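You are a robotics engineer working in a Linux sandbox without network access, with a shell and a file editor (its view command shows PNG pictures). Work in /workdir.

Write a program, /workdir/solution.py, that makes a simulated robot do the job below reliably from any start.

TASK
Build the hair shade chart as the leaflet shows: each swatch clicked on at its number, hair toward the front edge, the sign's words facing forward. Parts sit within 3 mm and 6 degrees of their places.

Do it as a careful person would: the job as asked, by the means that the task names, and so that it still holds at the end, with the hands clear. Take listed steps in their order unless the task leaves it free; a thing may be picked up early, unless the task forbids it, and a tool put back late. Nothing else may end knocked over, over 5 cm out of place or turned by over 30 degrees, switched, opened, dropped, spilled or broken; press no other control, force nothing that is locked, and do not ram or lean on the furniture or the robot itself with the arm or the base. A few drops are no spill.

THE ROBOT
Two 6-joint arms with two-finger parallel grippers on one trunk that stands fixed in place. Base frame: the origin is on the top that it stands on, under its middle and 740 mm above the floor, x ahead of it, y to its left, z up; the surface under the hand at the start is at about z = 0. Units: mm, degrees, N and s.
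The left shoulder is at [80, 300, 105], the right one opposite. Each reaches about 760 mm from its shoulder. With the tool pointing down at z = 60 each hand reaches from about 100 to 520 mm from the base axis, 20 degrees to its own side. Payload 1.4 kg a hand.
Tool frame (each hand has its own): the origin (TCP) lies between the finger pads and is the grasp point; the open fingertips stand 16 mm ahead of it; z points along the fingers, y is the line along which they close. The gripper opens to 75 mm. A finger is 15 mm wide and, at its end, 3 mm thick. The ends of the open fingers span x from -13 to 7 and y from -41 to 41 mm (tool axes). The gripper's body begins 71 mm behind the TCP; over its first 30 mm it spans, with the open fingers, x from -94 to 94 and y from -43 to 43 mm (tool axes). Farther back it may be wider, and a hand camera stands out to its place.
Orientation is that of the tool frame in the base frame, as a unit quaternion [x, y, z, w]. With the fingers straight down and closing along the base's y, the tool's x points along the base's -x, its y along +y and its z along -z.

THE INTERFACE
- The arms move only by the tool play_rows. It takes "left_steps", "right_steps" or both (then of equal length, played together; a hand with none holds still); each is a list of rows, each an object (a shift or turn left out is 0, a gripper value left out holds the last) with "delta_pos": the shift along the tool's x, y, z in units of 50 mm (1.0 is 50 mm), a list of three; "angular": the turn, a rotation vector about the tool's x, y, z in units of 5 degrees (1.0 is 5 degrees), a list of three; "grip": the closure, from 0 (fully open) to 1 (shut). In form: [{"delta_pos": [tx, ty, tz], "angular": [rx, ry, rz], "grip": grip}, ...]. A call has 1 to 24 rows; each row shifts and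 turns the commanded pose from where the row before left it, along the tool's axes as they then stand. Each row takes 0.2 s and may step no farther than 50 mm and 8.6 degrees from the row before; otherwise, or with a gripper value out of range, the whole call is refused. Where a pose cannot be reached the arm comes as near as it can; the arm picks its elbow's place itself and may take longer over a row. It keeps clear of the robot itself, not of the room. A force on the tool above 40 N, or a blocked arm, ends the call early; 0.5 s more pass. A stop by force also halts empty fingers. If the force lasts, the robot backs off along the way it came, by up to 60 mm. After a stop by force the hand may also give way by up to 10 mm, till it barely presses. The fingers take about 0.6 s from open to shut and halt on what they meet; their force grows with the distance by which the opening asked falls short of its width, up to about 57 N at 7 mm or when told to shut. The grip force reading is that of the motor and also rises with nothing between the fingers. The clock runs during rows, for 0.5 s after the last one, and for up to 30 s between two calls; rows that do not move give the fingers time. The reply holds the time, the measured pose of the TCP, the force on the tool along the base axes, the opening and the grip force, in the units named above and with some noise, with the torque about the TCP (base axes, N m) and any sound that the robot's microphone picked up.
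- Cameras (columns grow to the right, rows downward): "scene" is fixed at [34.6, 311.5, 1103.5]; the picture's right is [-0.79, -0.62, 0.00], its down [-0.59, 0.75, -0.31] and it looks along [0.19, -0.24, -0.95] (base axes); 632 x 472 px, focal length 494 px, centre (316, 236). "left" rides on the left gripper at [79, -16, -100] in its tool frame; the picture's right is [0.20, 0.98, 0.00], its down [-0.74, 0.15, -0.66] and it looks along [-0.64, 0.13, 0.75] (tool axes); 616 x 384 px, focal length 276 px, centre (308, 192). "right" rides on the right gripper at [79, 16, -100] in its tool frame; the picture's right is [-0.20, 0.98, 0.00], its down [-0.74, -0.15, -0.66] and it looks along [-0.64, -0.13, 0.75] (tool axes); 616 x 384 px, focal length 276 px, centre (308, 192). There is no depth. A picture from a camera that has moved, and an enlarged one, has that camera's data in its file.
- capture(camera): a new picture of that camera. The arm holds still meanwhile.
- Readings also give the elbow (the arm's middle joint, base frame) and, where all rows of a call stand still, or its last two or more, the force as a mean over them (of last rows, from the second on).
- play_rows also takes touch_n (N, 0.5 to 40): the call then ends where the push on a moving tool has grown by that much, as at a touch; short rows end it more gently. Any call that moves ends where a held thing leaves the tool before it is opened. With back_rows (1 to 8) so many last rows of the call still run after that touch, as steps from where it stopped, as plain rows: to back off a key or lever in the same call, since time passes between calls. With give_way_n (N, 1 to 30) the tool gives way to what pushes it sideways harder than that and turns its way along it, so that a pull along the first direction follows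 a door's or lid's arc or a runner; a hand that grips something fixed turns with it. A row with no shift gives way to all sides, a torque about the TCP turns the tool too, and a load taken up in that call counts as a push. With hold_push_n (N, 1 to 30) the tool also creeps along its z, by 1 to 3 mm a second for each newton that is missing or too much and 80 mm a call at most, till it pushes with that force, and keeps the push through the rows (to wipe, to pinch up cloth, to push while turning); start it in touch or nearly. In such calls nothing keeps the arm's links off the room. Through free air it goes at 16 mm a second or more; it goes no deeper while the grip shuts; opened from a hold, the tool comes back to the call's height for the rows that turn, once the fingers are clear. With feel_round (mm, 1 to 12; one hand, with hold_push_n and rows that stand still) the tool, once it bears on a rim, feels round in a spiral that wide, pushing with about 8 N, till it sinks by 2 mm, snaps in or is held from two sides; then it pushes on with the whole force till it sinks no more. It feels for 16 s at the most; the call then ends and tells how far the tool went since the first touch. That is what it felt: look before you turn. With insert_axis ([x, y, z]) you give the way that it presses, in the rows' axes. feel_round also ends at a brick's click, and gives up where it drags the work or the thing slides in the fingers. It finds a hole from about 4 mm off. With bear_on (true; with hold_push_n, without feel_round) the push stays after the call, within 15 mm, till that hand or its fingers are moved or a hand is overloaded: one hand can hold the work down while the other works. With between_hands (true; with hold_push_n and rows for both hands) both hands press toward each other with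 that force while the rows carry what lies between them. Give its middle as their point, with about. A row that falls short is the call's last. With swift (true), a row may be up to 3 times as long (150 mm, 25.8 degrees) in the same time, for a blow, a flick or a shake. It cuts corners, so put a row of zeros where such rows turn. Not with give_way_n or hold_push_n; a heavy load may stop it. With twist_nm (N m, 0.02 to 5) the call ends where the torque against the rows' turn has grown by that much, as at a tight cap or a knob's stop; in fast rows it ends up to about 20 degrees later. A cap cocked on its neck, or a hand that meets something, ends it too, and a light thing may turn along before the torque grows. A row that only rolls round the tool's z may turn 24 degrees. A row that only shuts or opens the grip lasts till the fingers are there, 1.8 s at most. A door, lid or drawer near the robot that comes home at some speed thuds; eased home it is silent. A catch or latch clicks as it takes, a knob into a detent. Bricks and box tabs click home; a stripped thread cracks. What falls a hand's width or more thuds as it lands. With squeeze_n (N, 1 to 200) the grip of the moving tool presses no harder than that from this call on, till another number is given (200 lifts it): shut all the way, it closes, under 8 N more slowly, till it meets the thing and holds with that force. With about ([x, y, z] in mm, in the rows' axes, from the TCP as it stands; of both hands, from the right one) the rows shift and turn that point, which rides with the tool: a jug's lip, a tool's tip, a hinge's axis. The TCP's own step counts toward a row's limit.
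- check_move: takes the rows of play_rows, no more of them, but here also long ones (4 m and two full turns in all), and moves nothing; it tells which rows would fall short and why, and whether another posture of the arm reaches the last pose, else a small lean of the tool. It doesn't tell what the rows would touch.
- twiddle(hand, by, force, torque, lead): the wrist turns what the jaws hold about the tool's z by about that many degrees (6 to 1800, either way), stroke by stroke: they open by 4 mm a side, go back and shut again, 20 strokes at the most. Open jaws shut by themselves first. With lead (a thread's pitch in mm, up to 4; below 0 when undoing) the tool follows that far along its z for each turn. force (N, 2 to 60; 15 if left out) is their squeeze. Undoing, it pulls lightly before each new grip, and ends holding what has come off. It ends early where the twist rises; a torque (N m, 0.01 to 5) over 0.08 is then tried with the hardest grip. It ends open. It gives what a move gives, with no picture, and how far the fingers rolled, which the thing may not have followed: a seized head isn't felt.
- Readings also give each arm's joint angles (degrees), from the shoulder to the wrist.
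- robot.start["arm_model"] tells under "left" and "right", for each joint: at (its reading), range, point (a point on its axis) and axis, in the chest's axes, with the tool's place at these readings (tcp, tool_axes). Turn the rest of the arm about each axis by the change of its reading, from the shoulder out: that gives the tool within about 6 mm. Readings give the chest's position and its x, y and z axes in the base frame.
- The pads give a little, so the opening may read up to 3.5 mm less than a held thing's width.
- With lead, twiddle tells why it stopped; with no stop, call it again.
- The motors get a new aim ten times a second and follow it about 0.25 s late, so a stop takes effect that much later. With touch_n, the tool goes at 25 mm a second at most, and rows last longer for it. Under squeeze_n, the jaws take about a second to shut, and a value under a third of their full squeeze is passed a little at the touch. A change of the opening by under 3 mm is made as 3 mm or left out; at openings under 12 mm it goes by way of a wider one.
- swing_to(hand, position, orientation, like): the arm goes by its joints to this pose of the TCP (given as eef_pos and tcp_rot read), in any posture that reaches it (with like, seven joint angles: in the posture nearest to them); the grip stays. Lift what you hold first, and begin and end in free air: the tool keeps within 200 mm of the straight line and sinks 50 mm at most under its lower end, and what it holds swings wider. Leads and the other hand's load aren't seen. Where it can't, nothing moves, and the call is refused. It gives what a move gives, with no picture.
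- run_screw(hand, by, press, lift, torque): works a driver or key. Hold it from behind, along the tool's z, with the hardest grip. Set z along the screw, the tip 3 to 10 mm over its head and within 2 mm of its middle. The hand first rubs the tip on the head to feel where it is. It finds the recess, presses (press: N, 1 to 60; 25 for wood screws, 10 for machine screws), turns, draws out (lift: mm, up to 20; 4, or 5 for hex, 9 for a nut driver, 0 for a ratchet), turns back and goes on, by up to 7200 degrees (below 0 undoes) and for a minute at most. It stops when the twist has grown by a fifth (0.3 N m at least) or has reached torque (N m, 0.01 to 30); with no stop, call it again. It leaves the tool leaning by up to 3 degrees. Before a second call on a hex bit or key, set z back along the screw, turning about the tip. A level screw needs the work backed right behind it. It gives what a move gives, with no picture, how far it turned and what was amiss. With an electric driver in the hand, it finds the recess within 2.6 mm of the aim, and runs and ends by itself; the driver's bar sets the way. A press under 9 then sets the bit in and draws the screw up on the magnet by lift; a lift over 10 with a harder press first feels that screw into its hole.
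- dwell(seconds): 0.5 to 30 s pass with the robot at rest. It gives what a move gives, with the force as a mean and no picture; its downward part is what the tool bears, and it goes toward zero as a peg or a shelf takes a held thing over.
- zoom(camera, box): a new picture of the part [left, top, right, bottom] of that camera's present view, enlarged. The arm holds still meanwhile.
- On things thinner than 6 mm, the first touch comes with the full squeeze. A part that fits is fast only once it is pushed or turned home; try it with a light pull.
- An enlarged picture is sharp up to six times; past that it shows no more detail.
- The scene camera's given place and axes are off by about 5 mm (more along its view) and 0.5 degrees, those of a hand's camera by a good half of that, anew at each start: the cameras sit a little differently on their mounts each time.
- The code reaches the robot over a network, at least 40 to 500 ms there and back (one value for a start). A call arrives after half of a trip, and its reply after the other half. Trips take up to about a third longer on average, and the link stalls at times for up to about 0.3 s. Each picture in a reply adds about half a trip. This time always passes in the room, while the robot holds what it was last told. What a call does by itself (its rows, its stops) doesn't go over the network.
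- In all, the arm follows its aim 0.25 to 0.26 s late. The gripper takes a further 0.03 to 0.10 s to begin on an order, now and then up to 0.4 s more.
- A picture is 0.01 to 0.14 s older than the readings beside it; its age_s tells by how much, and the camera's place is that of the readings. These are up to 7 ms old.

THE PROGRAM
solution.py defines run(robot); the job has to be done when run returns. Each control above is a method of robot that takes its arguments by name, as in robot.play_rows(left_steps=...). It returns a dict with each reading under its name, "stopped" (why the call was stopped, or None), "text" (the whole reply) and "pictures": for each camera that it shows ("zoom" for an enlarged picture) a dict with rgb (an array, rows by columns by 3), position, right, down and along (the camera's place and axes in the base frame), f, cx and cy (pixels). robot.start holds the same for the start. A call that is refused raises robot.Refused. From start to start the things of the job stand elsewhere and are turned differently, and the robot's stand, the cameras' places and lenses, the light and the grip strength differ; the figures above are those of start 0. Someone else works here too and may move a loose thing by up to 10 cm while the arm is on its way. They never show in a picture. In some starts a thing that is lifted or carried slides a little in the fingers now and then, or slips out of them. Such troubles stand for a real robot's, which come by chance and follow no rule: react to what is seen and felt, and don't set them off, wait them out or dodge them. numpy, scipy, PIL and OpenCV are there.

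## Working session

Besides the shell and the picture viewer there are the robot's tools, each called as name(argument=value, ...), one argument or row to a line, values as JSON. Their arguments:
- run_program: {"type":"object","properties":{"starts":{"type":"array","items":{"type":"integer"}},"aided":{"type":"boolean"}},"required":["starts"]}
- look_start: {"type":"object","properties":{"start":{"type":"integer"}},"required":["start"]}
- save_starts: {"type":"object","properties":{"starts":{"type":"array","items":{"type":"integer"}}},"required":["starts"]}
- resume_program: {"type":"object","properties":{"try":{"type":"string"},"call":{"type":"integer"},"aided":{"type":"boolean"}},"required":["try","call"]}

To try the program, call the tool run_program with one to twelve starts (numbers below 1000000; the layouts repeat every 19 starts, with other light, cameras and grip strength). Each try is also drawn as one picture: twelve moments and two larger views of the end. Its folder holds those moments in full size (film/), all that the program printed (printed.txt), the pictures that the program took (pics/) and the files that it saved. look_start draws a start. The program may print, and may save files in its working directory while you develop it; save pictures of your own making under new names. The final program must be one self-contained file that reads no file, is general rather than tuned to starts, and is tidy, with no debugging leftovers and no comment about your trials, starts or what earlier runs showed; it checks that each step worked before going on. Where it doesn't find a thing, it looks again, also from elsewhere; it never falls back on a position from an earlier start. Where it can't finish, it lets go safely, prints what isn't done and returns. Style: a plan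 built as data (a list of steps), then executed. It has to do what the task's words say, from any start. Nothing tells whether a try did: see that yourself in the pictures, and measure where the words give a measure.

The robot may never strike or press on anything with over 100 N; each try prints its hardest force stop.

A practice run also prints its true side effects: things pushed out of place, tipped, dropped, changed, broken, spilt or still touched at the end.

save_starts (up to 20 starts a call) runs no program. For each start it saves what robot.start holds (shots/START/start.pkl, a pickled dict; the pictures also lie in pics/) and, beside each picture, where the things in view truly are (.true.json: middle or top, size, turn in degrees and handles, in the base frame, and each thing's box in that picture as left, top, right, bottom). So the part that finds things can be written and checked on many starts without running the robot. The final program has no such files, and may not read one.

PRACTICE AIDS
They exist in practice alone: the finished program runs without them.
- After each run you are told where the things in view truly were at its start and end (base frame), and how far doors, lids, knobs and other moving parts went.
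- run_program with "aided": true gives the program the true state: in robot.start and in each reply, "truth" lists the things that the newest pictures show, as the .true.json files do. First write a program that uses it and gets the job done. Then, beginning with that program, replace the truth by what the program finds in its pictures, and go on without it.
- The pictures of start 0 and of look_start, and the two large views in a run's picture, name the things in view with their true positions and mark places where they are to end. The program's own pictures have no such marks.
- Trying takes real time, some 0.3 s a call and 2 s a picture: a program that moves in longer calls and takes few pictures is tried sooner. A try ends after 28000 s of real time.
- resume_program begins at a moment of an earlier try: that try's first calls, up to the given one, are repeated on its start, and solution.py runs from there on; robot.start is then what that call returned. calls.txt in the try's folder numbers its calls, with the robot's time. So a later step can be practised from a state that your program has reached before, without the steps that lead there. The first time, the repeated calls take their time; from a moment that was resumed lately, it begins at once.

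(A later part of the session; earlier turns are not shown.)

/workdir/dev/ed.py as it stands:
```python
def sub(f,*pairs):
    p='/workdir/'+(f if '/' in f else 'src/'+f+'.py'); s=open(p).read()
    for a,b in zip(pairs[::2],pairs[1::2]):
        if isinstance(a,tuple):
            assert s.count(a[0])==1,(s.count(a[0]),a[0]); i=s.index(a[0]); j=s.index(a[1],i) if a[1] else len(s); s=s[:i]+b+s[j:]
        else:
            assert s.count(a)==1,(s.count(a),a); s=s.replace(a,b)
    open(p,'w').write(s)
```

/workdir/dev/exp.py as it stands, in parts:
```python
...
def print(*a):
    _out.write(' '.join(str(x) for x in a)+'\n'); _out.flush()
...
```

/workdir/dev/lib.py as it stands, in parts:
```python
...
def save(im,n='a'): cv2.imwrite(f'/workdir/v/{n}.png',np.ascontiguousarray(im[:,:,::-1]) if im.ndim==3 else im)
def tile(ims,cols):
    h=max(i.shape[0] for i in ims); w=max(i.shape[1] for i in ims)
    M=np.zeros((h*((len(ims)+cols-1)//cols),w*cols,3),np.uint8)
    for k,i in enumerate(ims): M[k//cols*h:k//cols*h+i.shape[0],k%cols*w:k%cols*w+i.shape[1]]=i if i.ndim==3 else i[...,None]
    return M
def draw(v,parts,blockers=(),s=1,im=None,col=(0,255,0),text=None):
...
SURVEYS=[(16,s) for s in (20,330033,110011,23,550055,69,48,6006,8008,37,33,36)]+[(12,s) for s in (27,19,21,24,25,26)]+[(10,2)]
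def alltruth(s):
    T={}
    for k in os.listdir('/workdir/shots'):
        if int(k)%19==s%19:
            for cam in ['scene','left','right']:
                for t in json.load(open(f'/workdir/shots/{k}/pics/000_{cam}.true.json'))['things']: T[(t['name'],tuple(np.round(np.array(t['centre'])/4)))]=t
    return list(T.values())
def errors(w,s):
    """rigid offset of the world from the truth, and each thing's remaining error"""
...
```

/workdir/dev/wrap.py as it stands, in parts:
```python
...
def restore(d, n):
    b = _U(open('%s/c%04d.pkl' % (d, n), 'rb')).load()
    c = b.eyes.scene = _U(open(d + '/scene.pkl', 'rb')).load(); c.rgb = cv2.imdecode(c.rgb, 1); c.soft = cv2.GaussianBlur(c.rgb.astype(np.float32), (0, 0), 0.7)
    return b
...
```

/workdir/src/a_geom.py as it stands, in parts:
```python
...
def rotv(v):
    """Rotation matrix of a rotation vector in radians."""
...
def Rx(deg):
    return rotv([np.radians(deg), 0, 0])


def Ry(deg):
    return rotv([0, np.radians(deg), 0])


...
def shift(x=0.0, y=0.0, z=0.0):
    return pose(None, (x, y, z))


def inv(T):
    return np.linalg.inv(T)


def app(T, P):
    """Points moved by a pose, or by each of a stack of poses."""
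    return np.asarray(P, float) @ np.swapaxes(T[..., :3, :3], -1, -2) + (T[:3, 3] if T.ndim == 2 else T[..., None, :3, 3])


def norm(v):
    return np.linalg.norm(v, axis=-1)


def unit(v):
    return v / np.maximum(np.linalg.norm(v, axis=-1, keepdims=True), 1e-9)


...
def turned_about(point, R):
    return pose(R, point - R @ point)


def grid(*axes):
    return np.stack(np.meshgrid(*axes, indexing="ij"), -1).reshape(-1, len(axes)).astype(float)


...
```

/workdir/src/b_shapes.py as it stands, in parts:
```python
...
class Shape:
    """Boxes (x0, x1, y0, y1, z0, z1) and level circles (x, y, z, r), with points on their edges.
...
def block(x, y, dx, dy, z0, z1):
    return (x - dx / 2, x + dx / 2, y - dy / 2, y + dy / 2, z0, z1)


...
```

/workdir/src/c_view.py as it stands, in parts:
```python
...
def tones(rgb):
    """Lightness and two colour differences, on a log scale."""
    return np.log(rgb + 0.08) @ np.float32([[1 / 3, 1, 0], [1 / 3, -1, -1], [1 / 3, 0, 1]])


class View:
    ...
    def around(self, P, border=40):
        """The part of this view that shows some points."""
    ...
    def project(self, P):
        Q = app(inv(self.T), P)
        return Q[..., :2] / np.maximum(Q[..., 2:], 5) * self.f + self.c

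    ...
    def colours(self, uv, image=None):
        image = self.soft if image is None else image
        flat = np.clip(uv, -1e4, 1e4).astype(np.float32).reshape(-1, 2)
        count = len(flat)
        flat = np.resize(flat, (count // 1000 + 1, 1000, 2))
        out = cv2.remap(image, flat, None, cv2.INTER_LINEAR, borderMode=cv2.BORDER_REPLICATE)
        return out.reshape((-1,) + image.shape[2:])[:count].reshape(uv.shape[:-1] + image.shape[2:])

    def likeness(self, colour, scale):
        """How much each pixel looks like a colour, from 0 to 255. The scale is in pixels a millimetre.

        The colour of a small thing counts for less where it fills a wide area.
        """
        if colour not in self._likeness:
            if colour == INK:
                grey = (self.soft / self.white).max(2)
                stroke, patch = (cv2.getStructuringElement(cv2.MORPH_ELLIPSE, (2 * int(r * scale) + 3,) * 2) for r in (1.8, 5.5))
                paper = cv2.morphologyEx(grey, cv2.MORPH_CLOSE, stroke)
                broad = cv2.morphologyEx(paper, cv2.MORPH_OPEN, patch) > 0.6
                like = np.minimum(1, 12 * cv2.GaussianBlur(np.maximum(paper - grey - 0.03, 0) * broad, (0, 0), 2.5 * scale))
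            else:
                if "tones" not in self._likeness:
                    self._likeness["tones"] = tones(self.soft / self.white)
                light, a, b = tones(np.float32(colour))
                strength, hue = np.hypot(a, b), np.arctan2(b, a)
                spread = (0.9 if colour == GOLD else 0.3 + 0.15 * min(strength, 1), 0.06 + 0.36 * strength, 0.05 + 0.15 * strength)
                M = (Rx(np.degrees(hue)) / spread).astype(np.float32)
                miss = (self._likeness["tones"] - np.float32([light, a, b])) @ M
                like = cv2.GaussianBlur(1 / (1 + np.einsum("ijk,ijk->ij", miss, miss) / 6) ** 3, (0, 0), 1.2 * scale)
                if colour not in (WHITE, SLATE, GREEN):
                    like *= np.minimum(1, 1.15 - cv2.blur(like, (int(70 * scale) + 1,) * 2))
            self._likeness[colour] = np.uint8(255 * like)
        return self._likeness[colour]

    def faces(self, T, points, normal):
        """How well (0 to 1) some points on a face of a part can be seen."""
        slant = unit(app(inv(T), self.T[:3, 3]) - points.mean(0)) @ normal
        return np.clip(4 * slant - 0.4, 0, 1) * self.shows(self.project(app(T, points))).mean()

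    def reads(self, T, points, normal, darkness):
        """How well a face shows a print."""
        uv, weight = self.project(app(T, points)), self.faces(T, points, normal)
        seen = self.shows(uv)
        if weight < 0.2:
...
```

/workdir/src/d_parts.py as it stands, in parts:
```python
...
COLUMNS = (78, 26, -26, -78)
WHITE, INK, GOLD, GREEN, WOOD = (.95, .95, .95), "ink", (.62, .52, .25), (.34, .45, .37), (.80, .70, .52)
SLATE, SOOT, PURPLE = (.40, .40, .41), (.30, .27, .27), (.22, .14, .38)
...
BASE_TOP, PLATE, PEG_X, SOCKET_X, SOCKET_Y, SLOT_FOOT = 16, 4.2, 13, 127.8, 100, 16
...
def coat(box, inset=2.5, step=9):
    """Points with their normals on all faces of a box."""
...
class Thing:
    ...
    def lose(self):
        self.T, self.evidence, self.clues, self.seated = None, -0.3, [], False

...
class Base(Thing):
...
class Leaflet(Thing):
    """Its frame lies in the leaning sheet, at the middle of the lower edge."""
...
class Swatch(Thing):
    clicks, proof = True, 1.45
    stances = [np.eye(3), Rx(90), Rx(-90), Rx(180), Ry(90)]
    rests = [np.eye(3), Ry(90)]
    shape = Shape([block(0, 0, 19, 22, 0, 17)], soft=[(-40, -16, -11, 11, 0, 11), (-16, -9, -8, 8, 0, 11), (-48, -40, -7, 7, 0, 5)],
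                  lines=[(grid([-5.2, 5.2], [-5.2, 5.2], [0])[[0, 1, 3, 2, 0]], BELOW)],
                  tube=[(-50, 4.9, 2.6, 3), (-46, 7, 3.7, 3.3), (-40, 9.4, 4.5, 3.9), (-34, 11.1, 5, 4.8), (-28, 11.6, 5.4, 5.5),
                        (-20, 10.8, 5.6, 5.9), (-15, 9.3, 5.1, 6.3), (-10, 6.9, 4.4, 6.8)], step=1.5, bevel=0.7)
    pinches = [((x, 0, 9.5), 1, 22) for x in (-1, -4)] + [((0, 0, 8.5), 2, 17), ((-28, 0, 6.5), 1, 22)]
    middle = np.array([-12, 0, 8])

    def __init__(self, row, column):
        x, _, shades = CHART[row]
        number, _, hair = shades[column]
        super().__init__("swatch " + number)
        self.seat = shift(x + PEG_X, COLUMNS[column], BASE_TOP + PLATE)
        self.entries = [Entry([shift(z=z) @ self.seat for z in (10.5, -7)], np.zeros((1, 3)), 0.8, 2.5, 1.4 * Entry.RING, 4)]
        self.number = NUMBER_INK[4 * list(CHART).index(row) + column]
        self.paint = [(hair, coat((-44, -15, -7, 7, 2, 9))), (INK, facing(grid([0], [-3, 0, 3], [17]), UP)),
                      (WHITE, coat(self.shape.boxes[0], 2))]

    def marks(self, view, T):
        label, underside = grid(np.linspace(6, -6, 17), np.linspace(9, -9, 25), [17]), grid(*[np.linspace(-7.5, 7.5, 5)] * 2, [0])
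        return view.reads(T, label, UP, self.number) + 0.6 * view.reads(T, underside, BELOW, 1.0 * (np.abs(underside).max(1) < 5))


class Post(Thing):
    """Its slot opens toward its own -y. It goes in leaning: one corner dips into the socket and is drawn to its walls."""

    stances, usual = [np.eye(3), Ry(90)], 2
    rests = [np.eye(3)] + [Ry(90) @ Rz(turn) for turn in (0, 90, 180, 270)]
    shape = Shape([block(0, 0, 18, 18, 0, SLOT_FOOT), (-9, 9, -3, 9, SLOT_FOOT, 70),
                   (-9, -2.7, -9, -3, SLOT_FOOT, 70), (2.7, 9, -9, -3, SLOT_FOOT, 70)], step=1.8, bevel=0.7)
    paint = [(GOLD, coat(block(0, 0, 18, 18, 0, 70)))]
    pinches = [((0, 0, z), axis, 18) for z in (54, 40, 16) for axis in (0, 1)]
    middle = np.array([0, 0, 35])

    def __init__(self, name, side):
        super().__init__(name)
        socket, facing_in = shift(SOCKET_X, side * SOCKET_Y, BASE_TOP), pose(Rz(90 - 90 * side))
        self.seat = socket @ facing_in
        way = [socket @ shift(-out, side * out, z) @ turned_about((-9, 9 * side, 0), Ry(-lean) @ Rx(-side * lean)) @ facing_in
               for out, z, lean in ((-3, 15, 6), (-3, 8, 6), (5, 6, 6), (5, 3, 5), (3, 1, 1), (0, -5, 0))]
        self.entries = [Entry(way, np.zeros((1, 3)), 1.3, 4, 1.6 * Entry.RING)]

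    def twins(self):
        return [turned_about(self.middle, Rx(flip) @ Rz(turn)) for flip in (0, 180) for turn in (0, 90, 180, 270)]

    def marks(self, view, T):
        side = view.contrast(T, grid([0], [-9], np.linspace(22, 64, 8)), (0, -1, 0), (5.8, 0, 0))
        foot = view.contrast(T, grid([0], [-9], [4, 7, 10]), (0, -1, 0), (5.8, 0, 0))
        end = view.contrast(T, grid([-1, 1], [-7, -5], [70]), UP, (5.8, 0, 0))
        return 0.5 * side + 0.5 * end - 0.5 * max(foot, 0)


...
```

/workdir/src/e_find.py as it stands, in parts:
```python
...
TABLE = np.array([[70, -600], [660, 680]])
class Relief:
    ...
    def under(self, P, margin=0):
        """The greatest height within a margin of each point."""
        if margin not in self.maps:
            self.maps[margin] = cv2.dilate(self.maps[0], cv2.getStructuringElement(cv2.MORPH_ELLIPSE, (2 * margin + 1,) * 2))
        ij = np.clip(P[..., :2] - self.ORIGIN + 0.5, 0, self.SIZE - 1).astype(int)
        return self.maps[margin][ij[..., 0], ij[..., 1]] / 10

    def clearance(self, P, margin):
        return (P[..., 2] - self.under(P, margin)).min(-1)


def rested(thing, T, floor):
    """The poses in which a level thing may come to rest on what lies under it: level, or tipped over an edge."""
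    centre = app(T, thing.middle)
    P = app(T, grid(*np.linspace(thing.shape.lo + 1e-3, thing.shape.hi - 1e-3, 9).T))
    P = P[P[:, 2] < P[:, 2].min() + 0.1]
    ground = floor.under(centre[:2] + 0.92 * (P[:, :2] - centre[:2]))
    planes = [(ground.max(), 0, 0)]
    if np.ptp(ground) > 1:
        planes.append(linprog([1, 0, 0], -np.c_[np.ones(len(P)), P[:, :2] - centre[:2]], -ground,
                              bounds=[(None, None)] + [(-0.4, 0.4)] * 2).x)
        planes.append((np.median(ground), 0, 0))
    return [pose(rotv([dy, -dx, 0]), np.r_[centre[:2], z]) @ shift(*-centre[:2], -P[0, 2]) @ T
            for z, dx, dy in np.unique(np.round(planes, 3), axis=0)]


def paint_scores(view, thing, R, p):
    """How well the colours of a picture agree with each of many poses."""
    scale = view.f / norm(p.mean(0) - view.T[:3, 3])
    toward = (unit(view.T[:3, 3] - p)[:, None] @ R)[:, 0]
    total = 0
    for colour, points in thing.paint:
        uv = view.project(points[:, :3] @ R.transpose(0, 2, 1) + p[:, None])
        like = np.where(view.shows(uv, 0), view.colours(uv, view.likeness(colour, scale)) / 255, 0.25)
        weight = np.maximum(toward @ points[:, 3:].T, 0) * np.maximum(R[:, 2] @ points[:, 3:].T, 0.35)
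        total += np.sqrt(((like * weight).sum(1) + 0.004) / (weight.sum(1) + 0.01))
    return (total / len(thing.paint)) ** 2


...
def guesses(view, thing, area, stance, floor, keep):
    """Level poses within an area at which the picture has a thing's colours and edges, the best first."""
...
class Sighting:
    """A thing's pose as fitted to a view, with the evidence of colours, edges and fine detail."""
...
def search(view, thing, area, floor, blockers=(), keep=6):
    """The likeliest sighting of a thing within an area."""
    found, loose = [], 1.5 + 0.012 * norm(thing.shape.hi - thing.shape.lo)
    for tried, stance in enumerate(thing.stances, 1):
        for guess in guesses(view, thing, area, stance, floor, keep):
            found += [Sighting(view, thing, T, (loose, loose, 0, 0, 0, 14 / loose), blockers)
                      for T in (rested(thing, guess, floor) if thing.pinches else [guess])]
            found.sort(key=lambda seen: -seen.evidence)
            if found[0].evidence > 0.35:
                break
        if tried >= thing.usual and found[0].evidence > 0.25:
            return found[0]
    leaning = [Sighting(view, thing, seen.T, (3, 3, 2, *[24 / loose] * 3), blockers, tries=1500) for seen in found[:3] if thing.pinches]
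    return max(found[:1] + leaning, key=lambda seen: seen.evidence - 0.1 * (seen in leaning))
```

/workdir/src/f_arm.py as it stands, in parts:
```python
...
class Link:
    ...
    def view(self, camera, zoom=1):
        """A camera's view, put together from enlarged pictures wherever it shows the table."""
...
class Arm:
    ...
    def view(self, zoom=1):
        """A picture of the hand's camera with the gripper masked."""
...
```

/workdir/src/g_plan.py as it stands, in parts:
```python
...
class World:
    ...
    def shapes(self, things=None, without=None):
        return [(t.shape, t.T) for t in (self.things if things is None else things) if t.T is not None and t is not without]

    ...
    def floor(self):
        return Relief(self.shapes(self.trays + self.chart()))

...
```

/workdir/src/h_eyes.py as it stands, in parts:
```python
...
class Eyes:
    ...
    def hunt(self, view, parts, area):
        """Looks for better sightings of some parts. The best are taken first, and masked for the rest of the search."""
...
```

```bash
cd /workdir/dev; sleep 120; cat /tmp/o0 /tmp/o1 | tr -s ' ' | sed 's/array//g;s/swatch //g' | cut -c1-600; for f in ../v/sv_*.txt; do echo $(basename $f) $(grep ' look' $f | awk '{print $(NF-1)}'); done
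```

```text
20 off [ 8.8 -3.1 -0.2] rms [2.2 2.2 1.2] missed [('1.0', -0.18), ('4.0', -0.08), ('7.0', -0.3), ('10.0', -0.3), ('5.6', -0.14), ('6.4', -0.12), ('8.3', -0.22), ('9.5', -0.03), ('V2', -0.29), ('B1', -0.15), ('T3', -0.3)] still ['1.0', '6.4', 'V2'] bad {'8.3': ([2., 3., 4.]), '9.5': ([1., 1., 6.]), 'V2': ([ -8., 175., 10.]), 'B1': ([ -1., -51., 0.]), 'T3': ([10., 58., -4.]), 'S1': ([ 1., 52., -0.]), 'left post': ([-4., -3., -0.]), 'sign': ([-139., 605., -29.])} trays [335.5 428.9] [ 329.9 -193.3] cpu 127+413 MB 320
110011 off [ 2.4 1.1 -0.1] rms [1. 1. 0.4] missed [] still [] bad {'B1': ([ -3., -52., 0.]), 'S1': ([ -3., -52., 0.]), 'right post': ([-363., 648., 2.])} trays [334.4 429.6] [ 330.4 -191.8] cpu 86+8 MB 401
550055 off [-5.9 -1.9 0.2] rms [0.3 0.4 0.4] missed [] still [] bad {'B1': ([ -0., -53., 0.]), 'T3': ([ 0., 53., 0.]), 'S1': ([ -0., -53., 0.]), 'left post': ([ 18., 18., -26.])} trays [339.3 383.1] [ 335.1 -239.6] cpu 111+8 MB 403
48 off [ 0.3 -0.3 0.4] rms [0.3 0.7 0.4] missed [] still [] bad {} trays [336.1 374.4] [ 334.7 -240.3] cpu 41+8 MB 489
8008 off [-2.9 0.6 0. ] rms [0.3 0.4 0.4] missed [('sign', -0.04)] still [] bad {} trays [285. 430.7] [ 284.8 -190.3] cpu 40+11 MB 489
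33 off [-3.1 3.2 0.4] rms [0.4 0.6 0.4] missed [] still [] bad {} trays [341.1 363.6] [ 334.5 -290.4] cpu 42+8 MB 496
27 off [-8.8 6.7 0.3] rms [0.6 0.7 0.4] missed [] still [] bad {'S1': ([ -0., -53., 0.])} trays [336. 379.1] [ 335.8 -239.1] cpu 76+8 MB 496
21 off [-0.1 -3.7 0.2] rms [0.3 0.3 0.4] missed [] still [] bad {} trays [335.2 380.3] [ 335. -240.1] cpu 37+8 MB 496
25 off [-7.8 -1.9 0.1] rms [0.3 0.7 0.4] missed [] still [] bad {'right post': ([-262., 683., -25.])} trays [337.1 392.4] [ 339.6 -246.5] cpu 41+7 MB 496
2 off [-6.4 7.7 0.1] rms [0.6 0.8 0.4] missed [('10.0', -0.27)] still [] bad {} trays [335.7 378.8] [ 335.6 -239.3] cpu 86+16 MB 496
330033 off [ 5. -9.7 -0.5] rms [1.8 3.1 0.9] missed [('natural strip', -0.3), ('warm strip', -0.0), ('fashion strip', -0.3), ('1.0', -0.22), ('4.0', -0.19), ('7.0', -0.15), ('10.0', -0.21), ('5.6', -0.03), ('6.4', -0.13), ('8.3', -0.01), ('9.5', -0.15), ('V2', -0.07), ('B1', -0.07), ('T3', -0.3)] still ['natural strip', 'warm strip', 'fashion strip', '7.0', '6.4', 'V2'] bad {'natural strip': ([ 194., -277., 8.]), 'warm strip': ([ 170., -279., 22.]), 'fashion strip': ([ 199., -299., 8.]), '1.0': ([-0., 8., -2.]), '10.0': ([ 3., 4., -4.]), '8.3': ([ 2., 5., -4.]), '9.5': ([ 0., 7., -0.]), 'S1': 
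23 off [ 2. 1.2 -0.2] rms [0.5 0.9 0.4] missed [] still [] bad {'B1': ([ 0., -53., 0.]), 'T3': ([ 1., 53., 0.]), 'S1': ([ 0., -53., 0.])} trays [335.6 379.1] [ 335.6 -239.3] cpu 102+8 MB 448
69 off [10.8 1.5 -0.1] rms [0.5 1.2 0.4] missed [] still [] bad {'B1': ([ -0., -52., 0.]), 'T3': ([ 0., 53., 0.]), 'S1': ([-28., -41., 0.])} trays [337.4 357.2] [ 335.4 -289. ] cpu 119+8 MB 448
6006 off [ 1.3 -5.8 -0.2] rms [0.3 0.2 0.4] missed [] still [] bad {'right post': ([-146., 838., -23.])} trays [335.3 379.8] [ 335.3 -239.9] cpu 39+8 MB 488
37 off [ 4.2 -1.6 -0.3] rms [0.2 0.3 0.4] missed [] still [] bad {'left post': ([ 2., -3., -6.])} trays [335. 380.1] [ 334.6 -239.8] cpu 40+7 MB 488
36 off [ 5.9 -4.8 0.3] rms [0.2 0.4 0.4] missed [] still [] bad {} trays [335. 380.4] [ 334.8 -240.2] cpu 39+8 MB 488
19 off [-2. 7.4 0. ] rms [0.4 0.5 0.4] missed [] still [] bad {'left post': ([-0., -4., -6.])} trays [338.1 381.8] [ 335.2 -239.8] cpu 33+8 MB 488
24 off [-1.4 -2.4 -0.2] rms [0.4 0.5 0.4] missed [] still [] bad {} trays [339.1 383.9] [ 335. -240.1] cpu 40+7 MB 488
26 off [ 5.4 -8.9 0.4] rms [0.3 0.5 0.4] missed [] still [] bad {} trays [334.8 380.5] [ 334.6 -240.3] cpu 45+8 MB 521
sv_110011.txt 0.49 0.7 0.64 0.7 0.74 0.73
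sv_19.txt 0.61 0.64 0.59 0.72 0.7 0.69
sv_2.txt 0.65 0.67 0.58 0.72 0.68 0.68
sv_20.txt 0.35 0.35 0.37 0.64 0.48 0.5
sv_21.txt 0.71 0.72 0.64 0.77 0.74 0.75
sv_23.txt 0.63 0.72 0.66 0.76 0.75 0.72
sv_24.txt 0.67 0.67 0.65 0.67 0.68 0.65
sv_25.txt 0.71 0.72 0.66 0.74 0.73 0.78
sv_26.txt 0.69 0.72 0.59 0.79 0.76 0.77
sv_27.txt 0.67 0.68 0.63 0.75 0.72 0.66
sv_33.txt 0.72 0.68 0.68 0.79 0.73 0.76
sv_330033.txt 0.23 0.35 0.34 0.3 0.4 0.19 0.21 0.28 0.44 0.44
sv_36.txt 0.73 0.74 0.68 0.75 0.72 0.71
sv_37.txt 0.7 0.77 0.67 0.74 0.73 0.7
sv_48.txt 0.62 0.69 0.61 0.67 0.64 0.65
sv_550055.txt 0.67 0.76 0.68 0.69 0.74 0.69
sv_6006.txt 0.71 0.72 0.62 0.8 0.78 0.78
sv_69.txt 0.72 0.69 0.73 0.73 0.73 0.74
sv_8008.txt 0.64 0.69 0.6 0.67 0.71 0.73
```

```bash
cd /workdir/dev; for f in ../v/sv_*.txt; do echo $(basename $f .txt) $(grep -m2 'hunt.*post' $f | sed 's/.*\] \(.*\) \[/\1 [/'); done | tr -s ' '
cat > a.py <<'E'
exec(open('lib.py').read())
ims=[]
for s in (110011,550055,25,6006,37,19,2,36):
    b=restore(f'/workdir/v/w{s}',0); v=b.eyes.scene; w=b.world
    posts=[p for p in w.parts if isinstance(p,Post)]
    C=[app(inv(w.M),t['centre']) for t in alltruth(s) if 'post' in t['name']]
    C+=[app(p.T,p.middle) for p in posts if min(norm(c-app(p.T,p.middle)) for c in C)>25]
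    for c in C:
        u=v.around(c+grid([-1,1],[-1,1],[0]),70); ims.append(draw(u,w.shapes(posts),s=1.8))
save(tile(ims,7))
E
python a.py
```

```text
sv_110011 101 0 [0.53 0.85 0.7 0.63] -44 95 [0.19 0.79 0.35 0.05]
sv_19 -65 0 [0.58 0.68 0.7 0.51] 51 0 [0.56 0.81 0.35 0.44]
sv_2 -172 0 [0.42 0.84 0.35 0.34] 164 90 [0.39 0.78 0.35 0.24]
sv_20 1 90 [0.54 0.73 0.35 0.34] -171 1 [0.53 0.78 0.35 0.39]
sv_21 99 0 [0.57 0.84 0.7 0.66] -17 90 [0.5 0.83 0.35 0.4 ]
sv_23 -123 0 [0.42 0.64 0.35 0.13] 104 0 [0.4 0.75 0. 0.05]
sv_24 -92 0 [0.51 0.85 0.64 0.58] -47 0 [0.46 0.6 0.35 0.13]
sv_25 46 0 [0.55 0.81 0.14 0.33] -83 89 [0.38 0.64 0.51 0.17]
sv_26 102 0 [0.47 0.75 0.35 0.3 ] 104 90 [0.57 0.67 0. 0.14]
sv_27 90 90 [0.4 0.84 0.55 0.41] -140 0 [0.42 0.86 0.35 0.36]
sv_33 108 0 [0.6 0.64 0.7 0.49] -27 90 [0.43 0.83 0. 0.16]
sv_330033 153 0 [0.49 0.75 0.04 0.17] 31 0 [0.52 0.59 0.21 0.12]
sv_36 76 90 [0.63 0.79 0.35 0.49] -1 90 [0.4 0.86 0.35 0.34]
sv_37 132 0 [0.54 0.74 0.35 0.36] 8 0 [0.48 0.76 0.1 0.19]
sv_48 -47 90 [0.43 0.87 0. 0.19] 127 0 [0.43 0.65 0.35 0.15]
sv_550055 46 90 [0.62 0.72 0. 0.25] -94 0 [0.43 0.78 0.35 0.29]
sv_6006 99 0 [0.39 0.78 0.62 0.37] -86 84 [0.37 0.62 0.65 0.21]
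sv_69 -178 0 [0.45 0.85 0.35 0.37] -2 0 [0.41 0.74 0.7 0.4 ]
sv_8008 140 0 [0.37 0.86 0.7 0.48] 28 0 [0.59 0.81 0.3 0.44]
```

View /workdir/v/a.png

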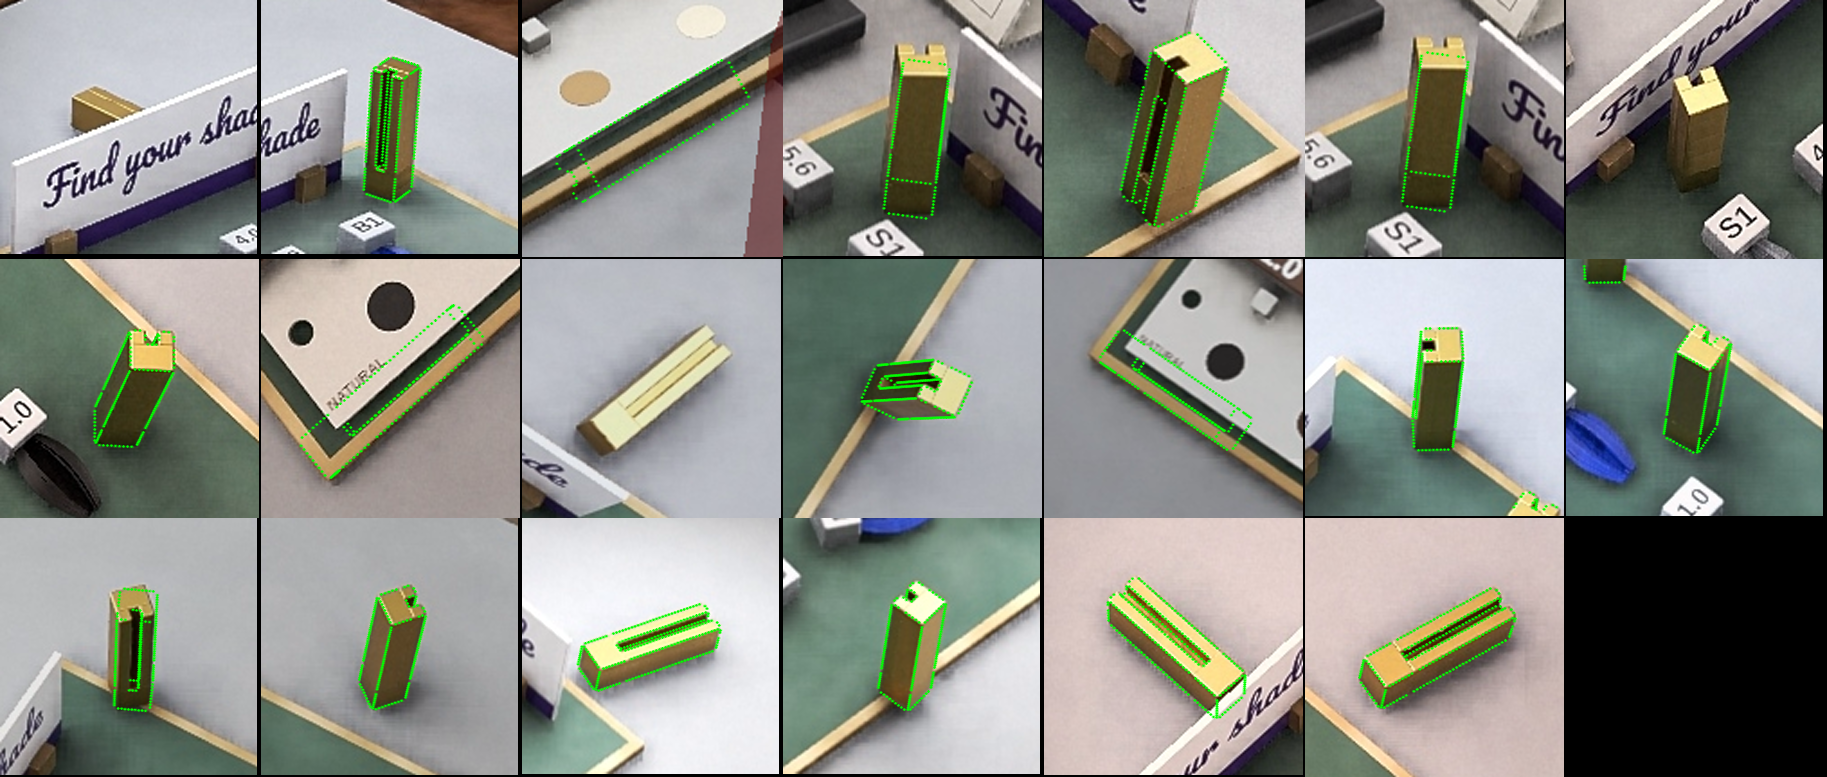

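```bash
cd /workdir/dev; python - <<'E'
exec(open('ed.py').read())
sub('c_view',('''        if colour not in self._likeness:''','''    def faces'''),'''        if colour not in self._likeness:
            like = self.inkiness(scale) if colour == INK else cv2.GaussianBlur(self.tint(colour), (0, 0), 1.2 * scale)
            if colour not in (INK, GOLD, WHITE, SLATE, GREEN):
                like *= np.minimum(1, 1.15 - cv2.blur(like, (int(70 * scale) + 1,) * 2))
            self._likeness[colour] = np.uint8(255 * like)
        return self._likeness[colour]

    def inkiness(self, scale):
        """How much fine dark print on a light ground there is round each pixel."""
        grey = (self.soft / self.white).max(2)
        stroke, patch = (cv2.getStructuringElement(cv2.MORPH_ELLIPSE, (2 * int(r * scale) + 3,) * 2) for r in (1.8, 5.5))
        paper = cv2.morphologyEx(grey, cv2.MORPH_CLOSE, stroke)
        broad = cv2.morphologyEx(paper, cv2.MORPH_OPEN, patch) > 0.6
        return np.minimum(1, 12 * cv2.GaussianBlur(np.maximum(paper - grey - 0.03, 0) * broad, (0, 0), 2.5 * scale))

    def tint(self, colour):
        """How near each pixel is to a colour. Gold mirrors its surroundings, so only its hue counts."""
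        if "tones" not in self._likeness:
            self._likeness["tones"] = tones(self.soft / self.white)
        seen = self._likeness["tones"]
        if colour == GOLD:
            red, yellow = seen[..., 1], -seen[..., 2]
            return np.clip((yellow - 0.05 - 1.3 * np.abs(red - 0.25 * yellow)) / 0.17, 0, 1)
        light, a, b = tones(np.float32(colour))
        strength, hue = np.hypot(a, b), np.degrees(np.arctan2(b, a))
        spread = (0.3 + 0.15 * min(strength, 1), 0.06 + 0.36 * strength, 0.05 + 0.15 * strength)
        miss = (seen - np.float32([light, a, b])) @ np.float32(Rx(hue) / spread)
        return 1 / (1 + np.einsum("ijk,ijk->ij", miss, miss) / 6) ** 3

'''))
sub('d_parts','"ink", (.62, .52, .25)','"ink", "gold"',
('''    shape = Shape([block(0, 0, 18, 18, 0, SLOT_FOOT)''','''    pinches = [((0, 0, z), axis'''),'''    shape = Shape([block(0, 0, 18, 18, 0, 70)], step=1.5, bevel=0.7)
    paint = [(GOLD, coat(shape.boxes[0]))]
''',"stances, usual = [np.eye(3), Ry(90)], 2","stances, usual, proof = [np.eye(3), Ry(90)], 2, 1.5",
"    clicks, proof = True, 1.45","    clicks, proof = True, 1.5")
sub('e_find',('def rested(','def paint_scores'),'''def rested(thing, T, floor, eye):
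    """The poses in which a level thing, seen from an eye, may be at rest on what lies under it: level, or tipped over an edge."""
    centre = app(T, thing.middle)
    P = app(T, grid(*np.linspace(thing.shape.lo + 1e-3, thing.shape.hi - 1e-3, 9).T))
    P = P[P[:, 2] < P[:, 2].min() + 0.1]
    ground = floor.under(centre[:2] + 0.92 * (P[:, :2] - centre[:2]))
    planes = [(z, 0, 0) for z in (ground.max(), *floor.under(centre[:2] + grid([-5, 5], [-5, 5])))]
    if np.ptp(ground) > 1:
        planes.append(linprog([1, 0, 0], -np.c_[np.ones(len(P)), P[:, :2] - centre[:2]], -ground,
                              bounds=[(None, None)] + [(-0.4, 0.4)] * 2).x)
    foot, ray = np.r_[centre[:2], P[0, 2]], (eye - centre) / (eye - centre)[2]
    return [shift(*(z - foot[2]) * ray) @ turned_about(foot, rotv([dy, -dx, 0])) @ T
            for z, dx, dy in np.unique(np.round(planes, 3), axis=0)]


def is_borne(thing, T, floor):
    """Whether a thing neither sinks into what lies under it nor hangs in the air."""
    P = app(T, np.vstack([coat(box, 0, 5)[:, :3] for box in thing.shape.boxes]))
    inward = 2 * unit((P.mean(0) - P) * (1, 1, 0))
    return floor.clearance(P + inward, 0) > -3 and floor.clearance(P, 1) < 3


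''',
('''    found, loose = []''',None),'''    found, loose = [], 1.5 + 0.012 * norm(thing.shape.hi - thing.shape.lo)

    def consider(T, sigma, tries=300, doubt=0.0):
        seen = Sighting(view, thing, T, sigma, blockers, tries=tries)
        seen.evidence -= doubt + (0.15 if thing.pinches and not is_borne(thing, seen.T, floor) else 0)
        found.append(seen)
        found.sort(key=lambda seen: -seen.evidence)

    for tried, stance in enumerate(thing.stances, 1):
        for guess in guesses(view, thing, area, stance, floor, keep):
            for T in rested(thing, guess, floor, view.T[:3, 3]) if thing.pinches else [guess]:
                consider(T, (loose, loose, 0, 0, 0, 18 / loose))
            if found[0].evidence > 0.35:
                break
        if tried >= thing.usual and found[0].evidence > 0.25:
            return found[0]
    for T in [seen.T for seen in found[:3]] + [thing.T] if thing.pinches else ():
        if T is not None:
            consider(T, (3, 3, 2, *[24 / loose] * 3), 2000, 0.1)
    return found[0]
''')
E
cat > po.py <<'E'
exec(open('lib.py').read())
def note(*a): print('  ',*a[2:])
for r,s in SURVEYS[int(sys.argv[1])::2]:
    b=restore(f'/workdir/v/w{s}',0); v=b.eyes.scene; w=b.world
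    posts=[p for p in w.parts if isinstance(p,Post)]
    for p in posts: p.lose()
    out=[]; note=lambda *a: out.append(a[-1]); b.eyes.hunt(v,posts,TABLE); E=errors(w,s)[1]
    print(s,*out,*[np.round(E.get(p.name,np.nan),1) for p in posts])
E
python po.py 0 > /tmp/o0 2>&1 & python po.py 1 > /tmp/o1 2>&1; wait;  cat /tmp/o0 /tmp/o1 | tr -s ' '
```

```text
20 [0.53 0.73 0.35 0.34] [0.53 0.77 0.35 0.37] [-4.3 -2.8 -0. ] [-1.9 1.8 -2.6]
110011 [0.52 0.85 0.7 0.62] [ 0.23 0.58 0.35 -0.11] [-1.2 0.6 -0.1] [-270.3 54. -26.1]
550055 [0.61 0.72 0. 0.23] [0.43 0.83 0.35 0.34] [ 18.3 17.5 -26.1] [-0.8 0.3 -0. ]
48 [0.42 0.86 0. 0.18] [0.44 0.62 0.35 0.14] [ 0.5 -1. -0. ] [-4.1 2.9 -0. ]
8008 [0.36 0.82 0.7 0.43] [0.57 0.81 0.27 0.41] [ 0.3 -0.3 -0. ] [ 0. -0.6 -0. ]
33 [0.59 0.63 0.7 0.47] [0.42 0.82 0. 0.14] [ 1.1 0.4 -0. ] [-0.4 -0.4 -0. ]
27 [0.41 0.87 0.35 0.36] [0.39 0.83 0.57 0.41] [ 0.2 0.8 -0. ] [-1.1 1.3 -0. ]
21 [0.53 0.62 0.7 0.4 ] [0.48 0.82 0.35 0.37] [ 1.1 1.8 -0. ] [-0.1 -0.6 -0. ]
25 [0.53 0.81 0.11 0.29] [0.37 0.64 0.5 0.16] [-0.3 -0.8 -0. ] [-261.5 682.6 -25.6]
2 [0.41 0.83 0.35 0.31] [0.38 0.75 0.35 0.2 ] [-0.3 0.8 -0. ] [-1. 0.9 -0. ]
330033 [0.49 0.59 0.35 0.15] [ 0.54 0.53 0. -0.03] [-2.9 -4.7 -0. ] [ 19.4 6.6 -26. ]
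23 [0.42 0.65 0.35 0.15] [0.4 0.73 0. 0.03] [-0.1 0.8 -0. ] [-0.5 0.2 -0.1]
69 [0.4 0.75 0.7 0.4 ] [0.43 0.85 0. 0.18] [-0.2 1.3 -0. ] [-0.5 1. -0. ]
6006 [0.38 0.77 0.61 0.36] [ 0.28 0.76 0.06 -0.02] [ 0.2 -0.1 -0.1] [-0.5 -1.1 0.1]
37 [0.52 0.81 0.35 0.41] [0.46 0.74 0.08 0.14] [-0.3 -0. -0.1] [-0.3 0.1 -0.1]
36 [0.61 0.75 0.35 0.43] [0.39 0.84 0.35 0.31] [ 0.2 -0.8 -0. ] [-0.1 -0.6 -0. ]
19 [0.57 0.68 0.7 0.49] [0.54 0.81 0.35 0.42] [-2.7 -0. -0.1] [-0. -0.4 -0. ]
24 [0.5 0.79 0.65 0.51] [ 0.32 0.59 0.35 -0.01] [-0.3 -0.2 -0.1] [-248.2 417. -0.1]
26 [0.46 0.74 0.35 0.27] [0.55 0.64 0. 0.09] [-0.1 -0.5 -0. ] [-2. 1.4 6. ]  File "<stdin>", line 31
    '''))
        ^
SyntaxError: unmatched ')'
```

```bash
cd /workdir/dev; J=$(grep -l "def is_borne" /tmp/bash_jobs.*/*/* 2>/dev/null | head -3); echo $J; ls /tmp/bash_jobs.*/$(ls -t /tmp/bash_jobs.*/ | head -1)
```

```text
pid
stderr
stdout
waiter
```

```bash
cd /workdir/dev; cat > /tmp/e.py <<'E'
exec(open('ed.py').read())
sub('c_view',('''        if colour not in self._likeness:''','''    def faces'''),'''        if colour not in self._likeness:
            like = self.inkiness(scale) if colour == INK else cv2.GaussianBlur(self.tint(colour), (0, 0), 1.2 * scale)
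            if colour not in (INK, GOLD, WHITE, SLATE, GREEN):
                like *= np.minimum(1, 1.15 - cv2.blur(like, (int(70 * scale) + 1,) * 2))
            self._likeness[colour] = np.uint8(255 * like)
        return self._likeness[colour]

    def inkiness(self, scale):
        """How much fine dark print on a light ground there is round each pixel."""
        grey = (self.soft / self.white).max(2)
        stroke, patch = (cv2.getStructuringElement(cv2.MORPH_ELLIPSE, (2 * int(r * scale) + 3,) * 2) for r in (1.8, 5.5))
        paper = cv2.morphologyEx(grey, cv2.MORPH_CLOSE, stroke)
        broad = cv2.morphologyEx(paper, cv2.MORPH_OPEN, patch) > 0.6
        return np.minimum(1, 12 * cv2.GaussianBlur(np.maximum(paper - grey - 0.03, 0) * broad, (0, 0), 2.5 * scale))

    def tint(self, colour):
        """How near each pixel is to a colour. Gold mirrors its surroundings, so only its hue counts."""
        if "tones" not in self._likeness:
            self._likeness["tones"] = tones(self.soft / self.white)
        seen = self._likeness["tones"]
        if colour == GOLD:
            red, yellow = seen[..., 1], -seen[..., 2]
            return np.clip((yellow - 0.05 - 1.3 * np.abs(red - 0.25 * yellow)) / 0.17, 0, 1)
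        light, a, b = tones(np.float32(colour))
        strength, hue = np.hypot(a, b), np.degrees(np.arctan2(b, a))
        spread = (0.3 + 0.15 * min(strength, 1), 0.06 + 0.36 * strength, 0.05 + 0.15 * strength)
        miss = (seen - np.float32([light, a, b])) @ np.float32(Rx(hue) / spread)
        return 1 / (1 + np.einsum("ijk,ijk->ij", miss, miss) / 6) ** 3

''')
sub('d_parts','"ink", (.62, .52, .25)','"ink", "gold"',
('''    shape = Shape([block(0, 0, 18, 18, 0, SLOT_FOOT)''','''    pinches = [((0, 0, z), axis'''),'''    shape = Shape([block(0, 0, 18, 18, 0, 70)], step=1.5, bevel=0.7)
    paint = [(GOLD, coat(shape.boxes[0]))]
''',"stances, usual = [np.eye(3), Ry(90)], 2","stances, usual, proof = [np.eye(3), Ry(90)], 2, 1.5",
"    clicks, proof = True, 1.45","    clicks, proof = True, 1.5")
sub('e_find',('def rested(','def paint_scores'),'''def rested(thing, T, floor, eye):
    """The poses in which a level thing, seen from an eye, may be at rest on what lies under it: level, or tipped over an edge."""
    centre = app(T, thing.middle)
    P = app(T, grid(*np.linspace(thing.shape.lo + 1e-3, thing.shape.hi - 1e-3, 9).T))
    P = P[P[:, 2] < P[:, 2].min() + 0.1]
    ground = floor.under(centre[:2] + 0.92 * (P[:, :2] - centre[:2]))
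    planes = [(z, 0, 0) for z in (ground.max(), *floor.under(centre[:2] + grid([-5, 5], [-5, 5])))]
    if np.ptp(ground) > 1:
        planes.append(linprog([1, 0, 0], -np.c_[np.ones(len(P)), P[:, :2] - centre[:2]], -ground,
                              bounds=[(None, None)] + [(-0.4, 0.4)] * 2).x)
    foot, ray = np.r_[centre[:2], P[0, 2]], (eye - centre) / (eye - centre)[2]
    return [shift(*(z - foot[2]) * ray) @ turned_about(foot, rotv([dy, -dx, 0])) @ T
            for z, dx, dy in np.unique(np.round(planes, 3), axis=0)]


def is_borne(thing, T, floor):
    """Whether a thing neither sinks into what lies under it nor hangs in the air."""
    P = app(T, np.vstack([coat(box, 0, 5)[:, :3] for box in thing.shape.boxes]))
    inward = 2 * unit((P.mean(0) - P) * (1, 1, 0))
    return floor.clearance(P + inward, 0) > -3 and floor.clearance(P, 1) < 3


''',
('''    found, loose = []''',None),'''    found, loose = [], 1.5 + 0.012 * norm(thing.shape.hi - thing.shape.lo)

    def consider(T, sigma, tries=300, doubt=0.0):
        seen = Sighting(view, thing, T, sigma, blockers, tries=tries)
        seen.evidence -= doubt + (0.15 if thing.pinches and not is_borne(thing, seen.T, floor) else 0)
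        found.append(seen)
        found.sort(key=lambda seen: -seen.evidence)

    for tried, stance in enumerate(thing.stances, 1):
        for guess in guesses(view, thing, area, stance, floor, keep):
            for T in rested(thing, guess, floor, view.T[:3, 3]) if thing.pinches else [guess]:
                consider(T, (loose, loose, 0, 0, 0, 18 / loose))
            if found[0].evidence > 0.35:
                break
        if tried >= thing.usual and found[0].evidence > 0.25:
            return found[0]
    for T in [seen.T for seen in found[:3]] + [thing.T] if thing.pinches else ():
        if T is not None:
            consider(T, (3, 3, 2, *[24 / loose] * 3), 2000, 0.1)
    return found[0]
''')
E
python /tmp/e.py && (python po.py 0 > /tmp/o0 2>&1 & python po.py 1 > /tmp/o1 2>&1; wait;  cat /tmp/o0 /tmp/o1 | tr -s ' ')
```

```text
20 [0.87 0.86 0.35 0.3 ] [0.89 0.77 0.35 0.24] [-4.5 -2.3 -0.1] [-2. 1.7 -2.5]
110011 [0.78 0.88 0.7 0.51] [ 0.44 0.7 -0. -0.37] [-1.2 0.6 -0.1] nan
550055 [0.8 0.84 0.35 0.31] [0.91 0.8 0.17 0.29] [-0.7 0.3 -0. ] [-0.7 -0.1 -0.1]
48 [0.89 0.82 0. 0.21] [0.85 0.82 0.35 0.25] [-0. -1. -0.] [-0.5 -0.7 -0. ]
8008 [0.88 0.84 0.27 0.35] [0.61 0.85 0.7 0.31] [ 0.1 -0.6 -0. ] [ 0.3 -0.4 -0. ]
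33 [0.87 0.77 0.7 0.49] [0.93 0.82 0. 0.26] [-0.1 -1. -0. ] [-0.3 -0.3 -0. ]
27 [0.83 0.84 0.56 0.45] [0.65 0.87 0.35 0.2 ] [-1.1 1.3 -0. ] [ 0.2 1. -0. ]
21 [0.87 0.86 0.7 0.58] [0.92 0.81 0.35 0.4 ] [-0.1 -0.4 -0. ] [-0. -0.3 -0. ]
25 [0.9 0.82 0.11 0.28] [ 0.64 0.68 0. -0.18] [-0.3 -0.9 -0. ] [-0.2 0. -0.1]
2 [0.81 0.79 0.35 0.27] [0.6 0.82 0.35 0.09] [-0.8 0.9 -0. ] [-0.4 0.8 -0. ]
330033 [0.83 0.84 0.35 0.35] [0.82 0.74 0.01 0.06] [-2.3 -4.1 -0. ] [-1.9 -3.8 -0. ]
23 [0.76 0.67 0.35 0.11] [ 0.65 0.73 0. -0.12] [-0.2 0.7 -0. ] [-0.4 0.3 -0.1]
69 [0.72 0.77 0.7 0.34] [0.71 0.85 0. 0.06] [-0.1 1.2 -0. ] [-0.5 1.1 -0. ]
6006 [0.81 0.82 0.61 0.44] [ 0.55 0.48 0.7 -0.12] [ 0. -0.1 -0.1] [-145.7 843.1 -26.1]
37 [0.88 0.88 0.35 0.43] [0.82 0.75 0.11 0.13] [-0.2 -0.1 -0.1] [-0.3 0.2 -0.1]
36 [0.86 0.83 0.35 0.37] [0.93 0.79 0.35 0.39] [-0.1 -0.6 -0. ] [ 0.2 -0.8 -0. ]
19 [0.88 0.9 0.7 0.63] [0.8 0.86 0.35 0.34] [-0.2 0.1 -0.1] [-0.4 -0.4 -0. ]
24 [0.82 0.83 0.65 0.48] [ 0.74 0.55 0.26 -0.08] [-0.1 -0.3 -0.1] [-2.2 -0.3 -0. ]
26 [0.88 0.71 0.35 0.27] [0.93 0.79 0. 0.13] [-0.6 -0.3 -0. ] [ 1.6 -1.1 0.2]
```

```bash
cd /workdir/dev; cat > a.py <<'E'
exec(open('lib.py').read())
ims=[]
for s in (6006,25,23,24,2,69,8008):
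    b=restore(f'/workdir/v/w{s}',0); v=b.eyes.scene; w=b.world
    t=tones(v.soft/v.white)
    def med(T,P): return np.median(v.colours(v.project(app(T,P)),t),0)[1:]
    print(s,v.white,'base',med(w.base.T,Base.paint[0][1][:,:3]),'strip',med(w.parts[0].T,w.parts[0].paint[1][1][:,:3]),'leaf',med(w.leaflet.T,Leaflet.paint[2][1][:,:3]))
    for x in alltruth(s):
        if 'post' in x['name']:
            c=app(inv(w.M),x['centre']); u=v.around(c+grid([-1,1],[-1,1],[0]),55); tt=tones(u.soft/u.white)[30:-30,30:-30].reshape(-1,3)
            sc=np.full((114,114,3),128,np.uint8); sc[:,38]=0; sc[95]=0
            for (l,a,bb),col in zip(tt,u.rgb[30:-30,30:-30].reshape(-1,3)): sc[int(np.clip(95+bb*110,0,113)),int(np.clip(38+a*110,0,113))]=col
            ims.append(cv2.resize(tile([u.rgb,u.likeness(GOLD,1.2),sc],3),None,fx=1.6,fy=1.6,interpolation=0))
save(tile(ims,3))
E
python a.py | tr -s ' '
```

```text
6006 [199.78 201.26 206.62] base [-0.01 0. ] strip [ 0. -0.03] leaf [ 0.01 -0.04]
25 [213.75 201.16 195.98] base [-0. 0.01] strip [ 0.01 -0.03] leaf [ 0.02 -0.04]
23 [239.56 244.83 250.66] base [-0.01 0.03] strip [ 0.02 -0.03] leaf [ 0.02 -0.04]
24 [218.76 218.57 223.3 ] base [-0.01 0.02] strip [ 0.02 -0.02] leaf [ 0.02 -0.03]
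2 [235.48 233.9 234.65] base [-0. 0.01] strip [ 0.01 -0.02] leaf [ 0.01 -0.03]
69 [218.42 223.67 226.91] base [-0.01 0.04] strip [ 0.01 -0.02] leaf [ 0.02 -0.03]
8008 [242.5 242.23 249.21] base [0. 0.01] strip [ 0.02 -0.04] leaf [ 0.02 -0.04]
```

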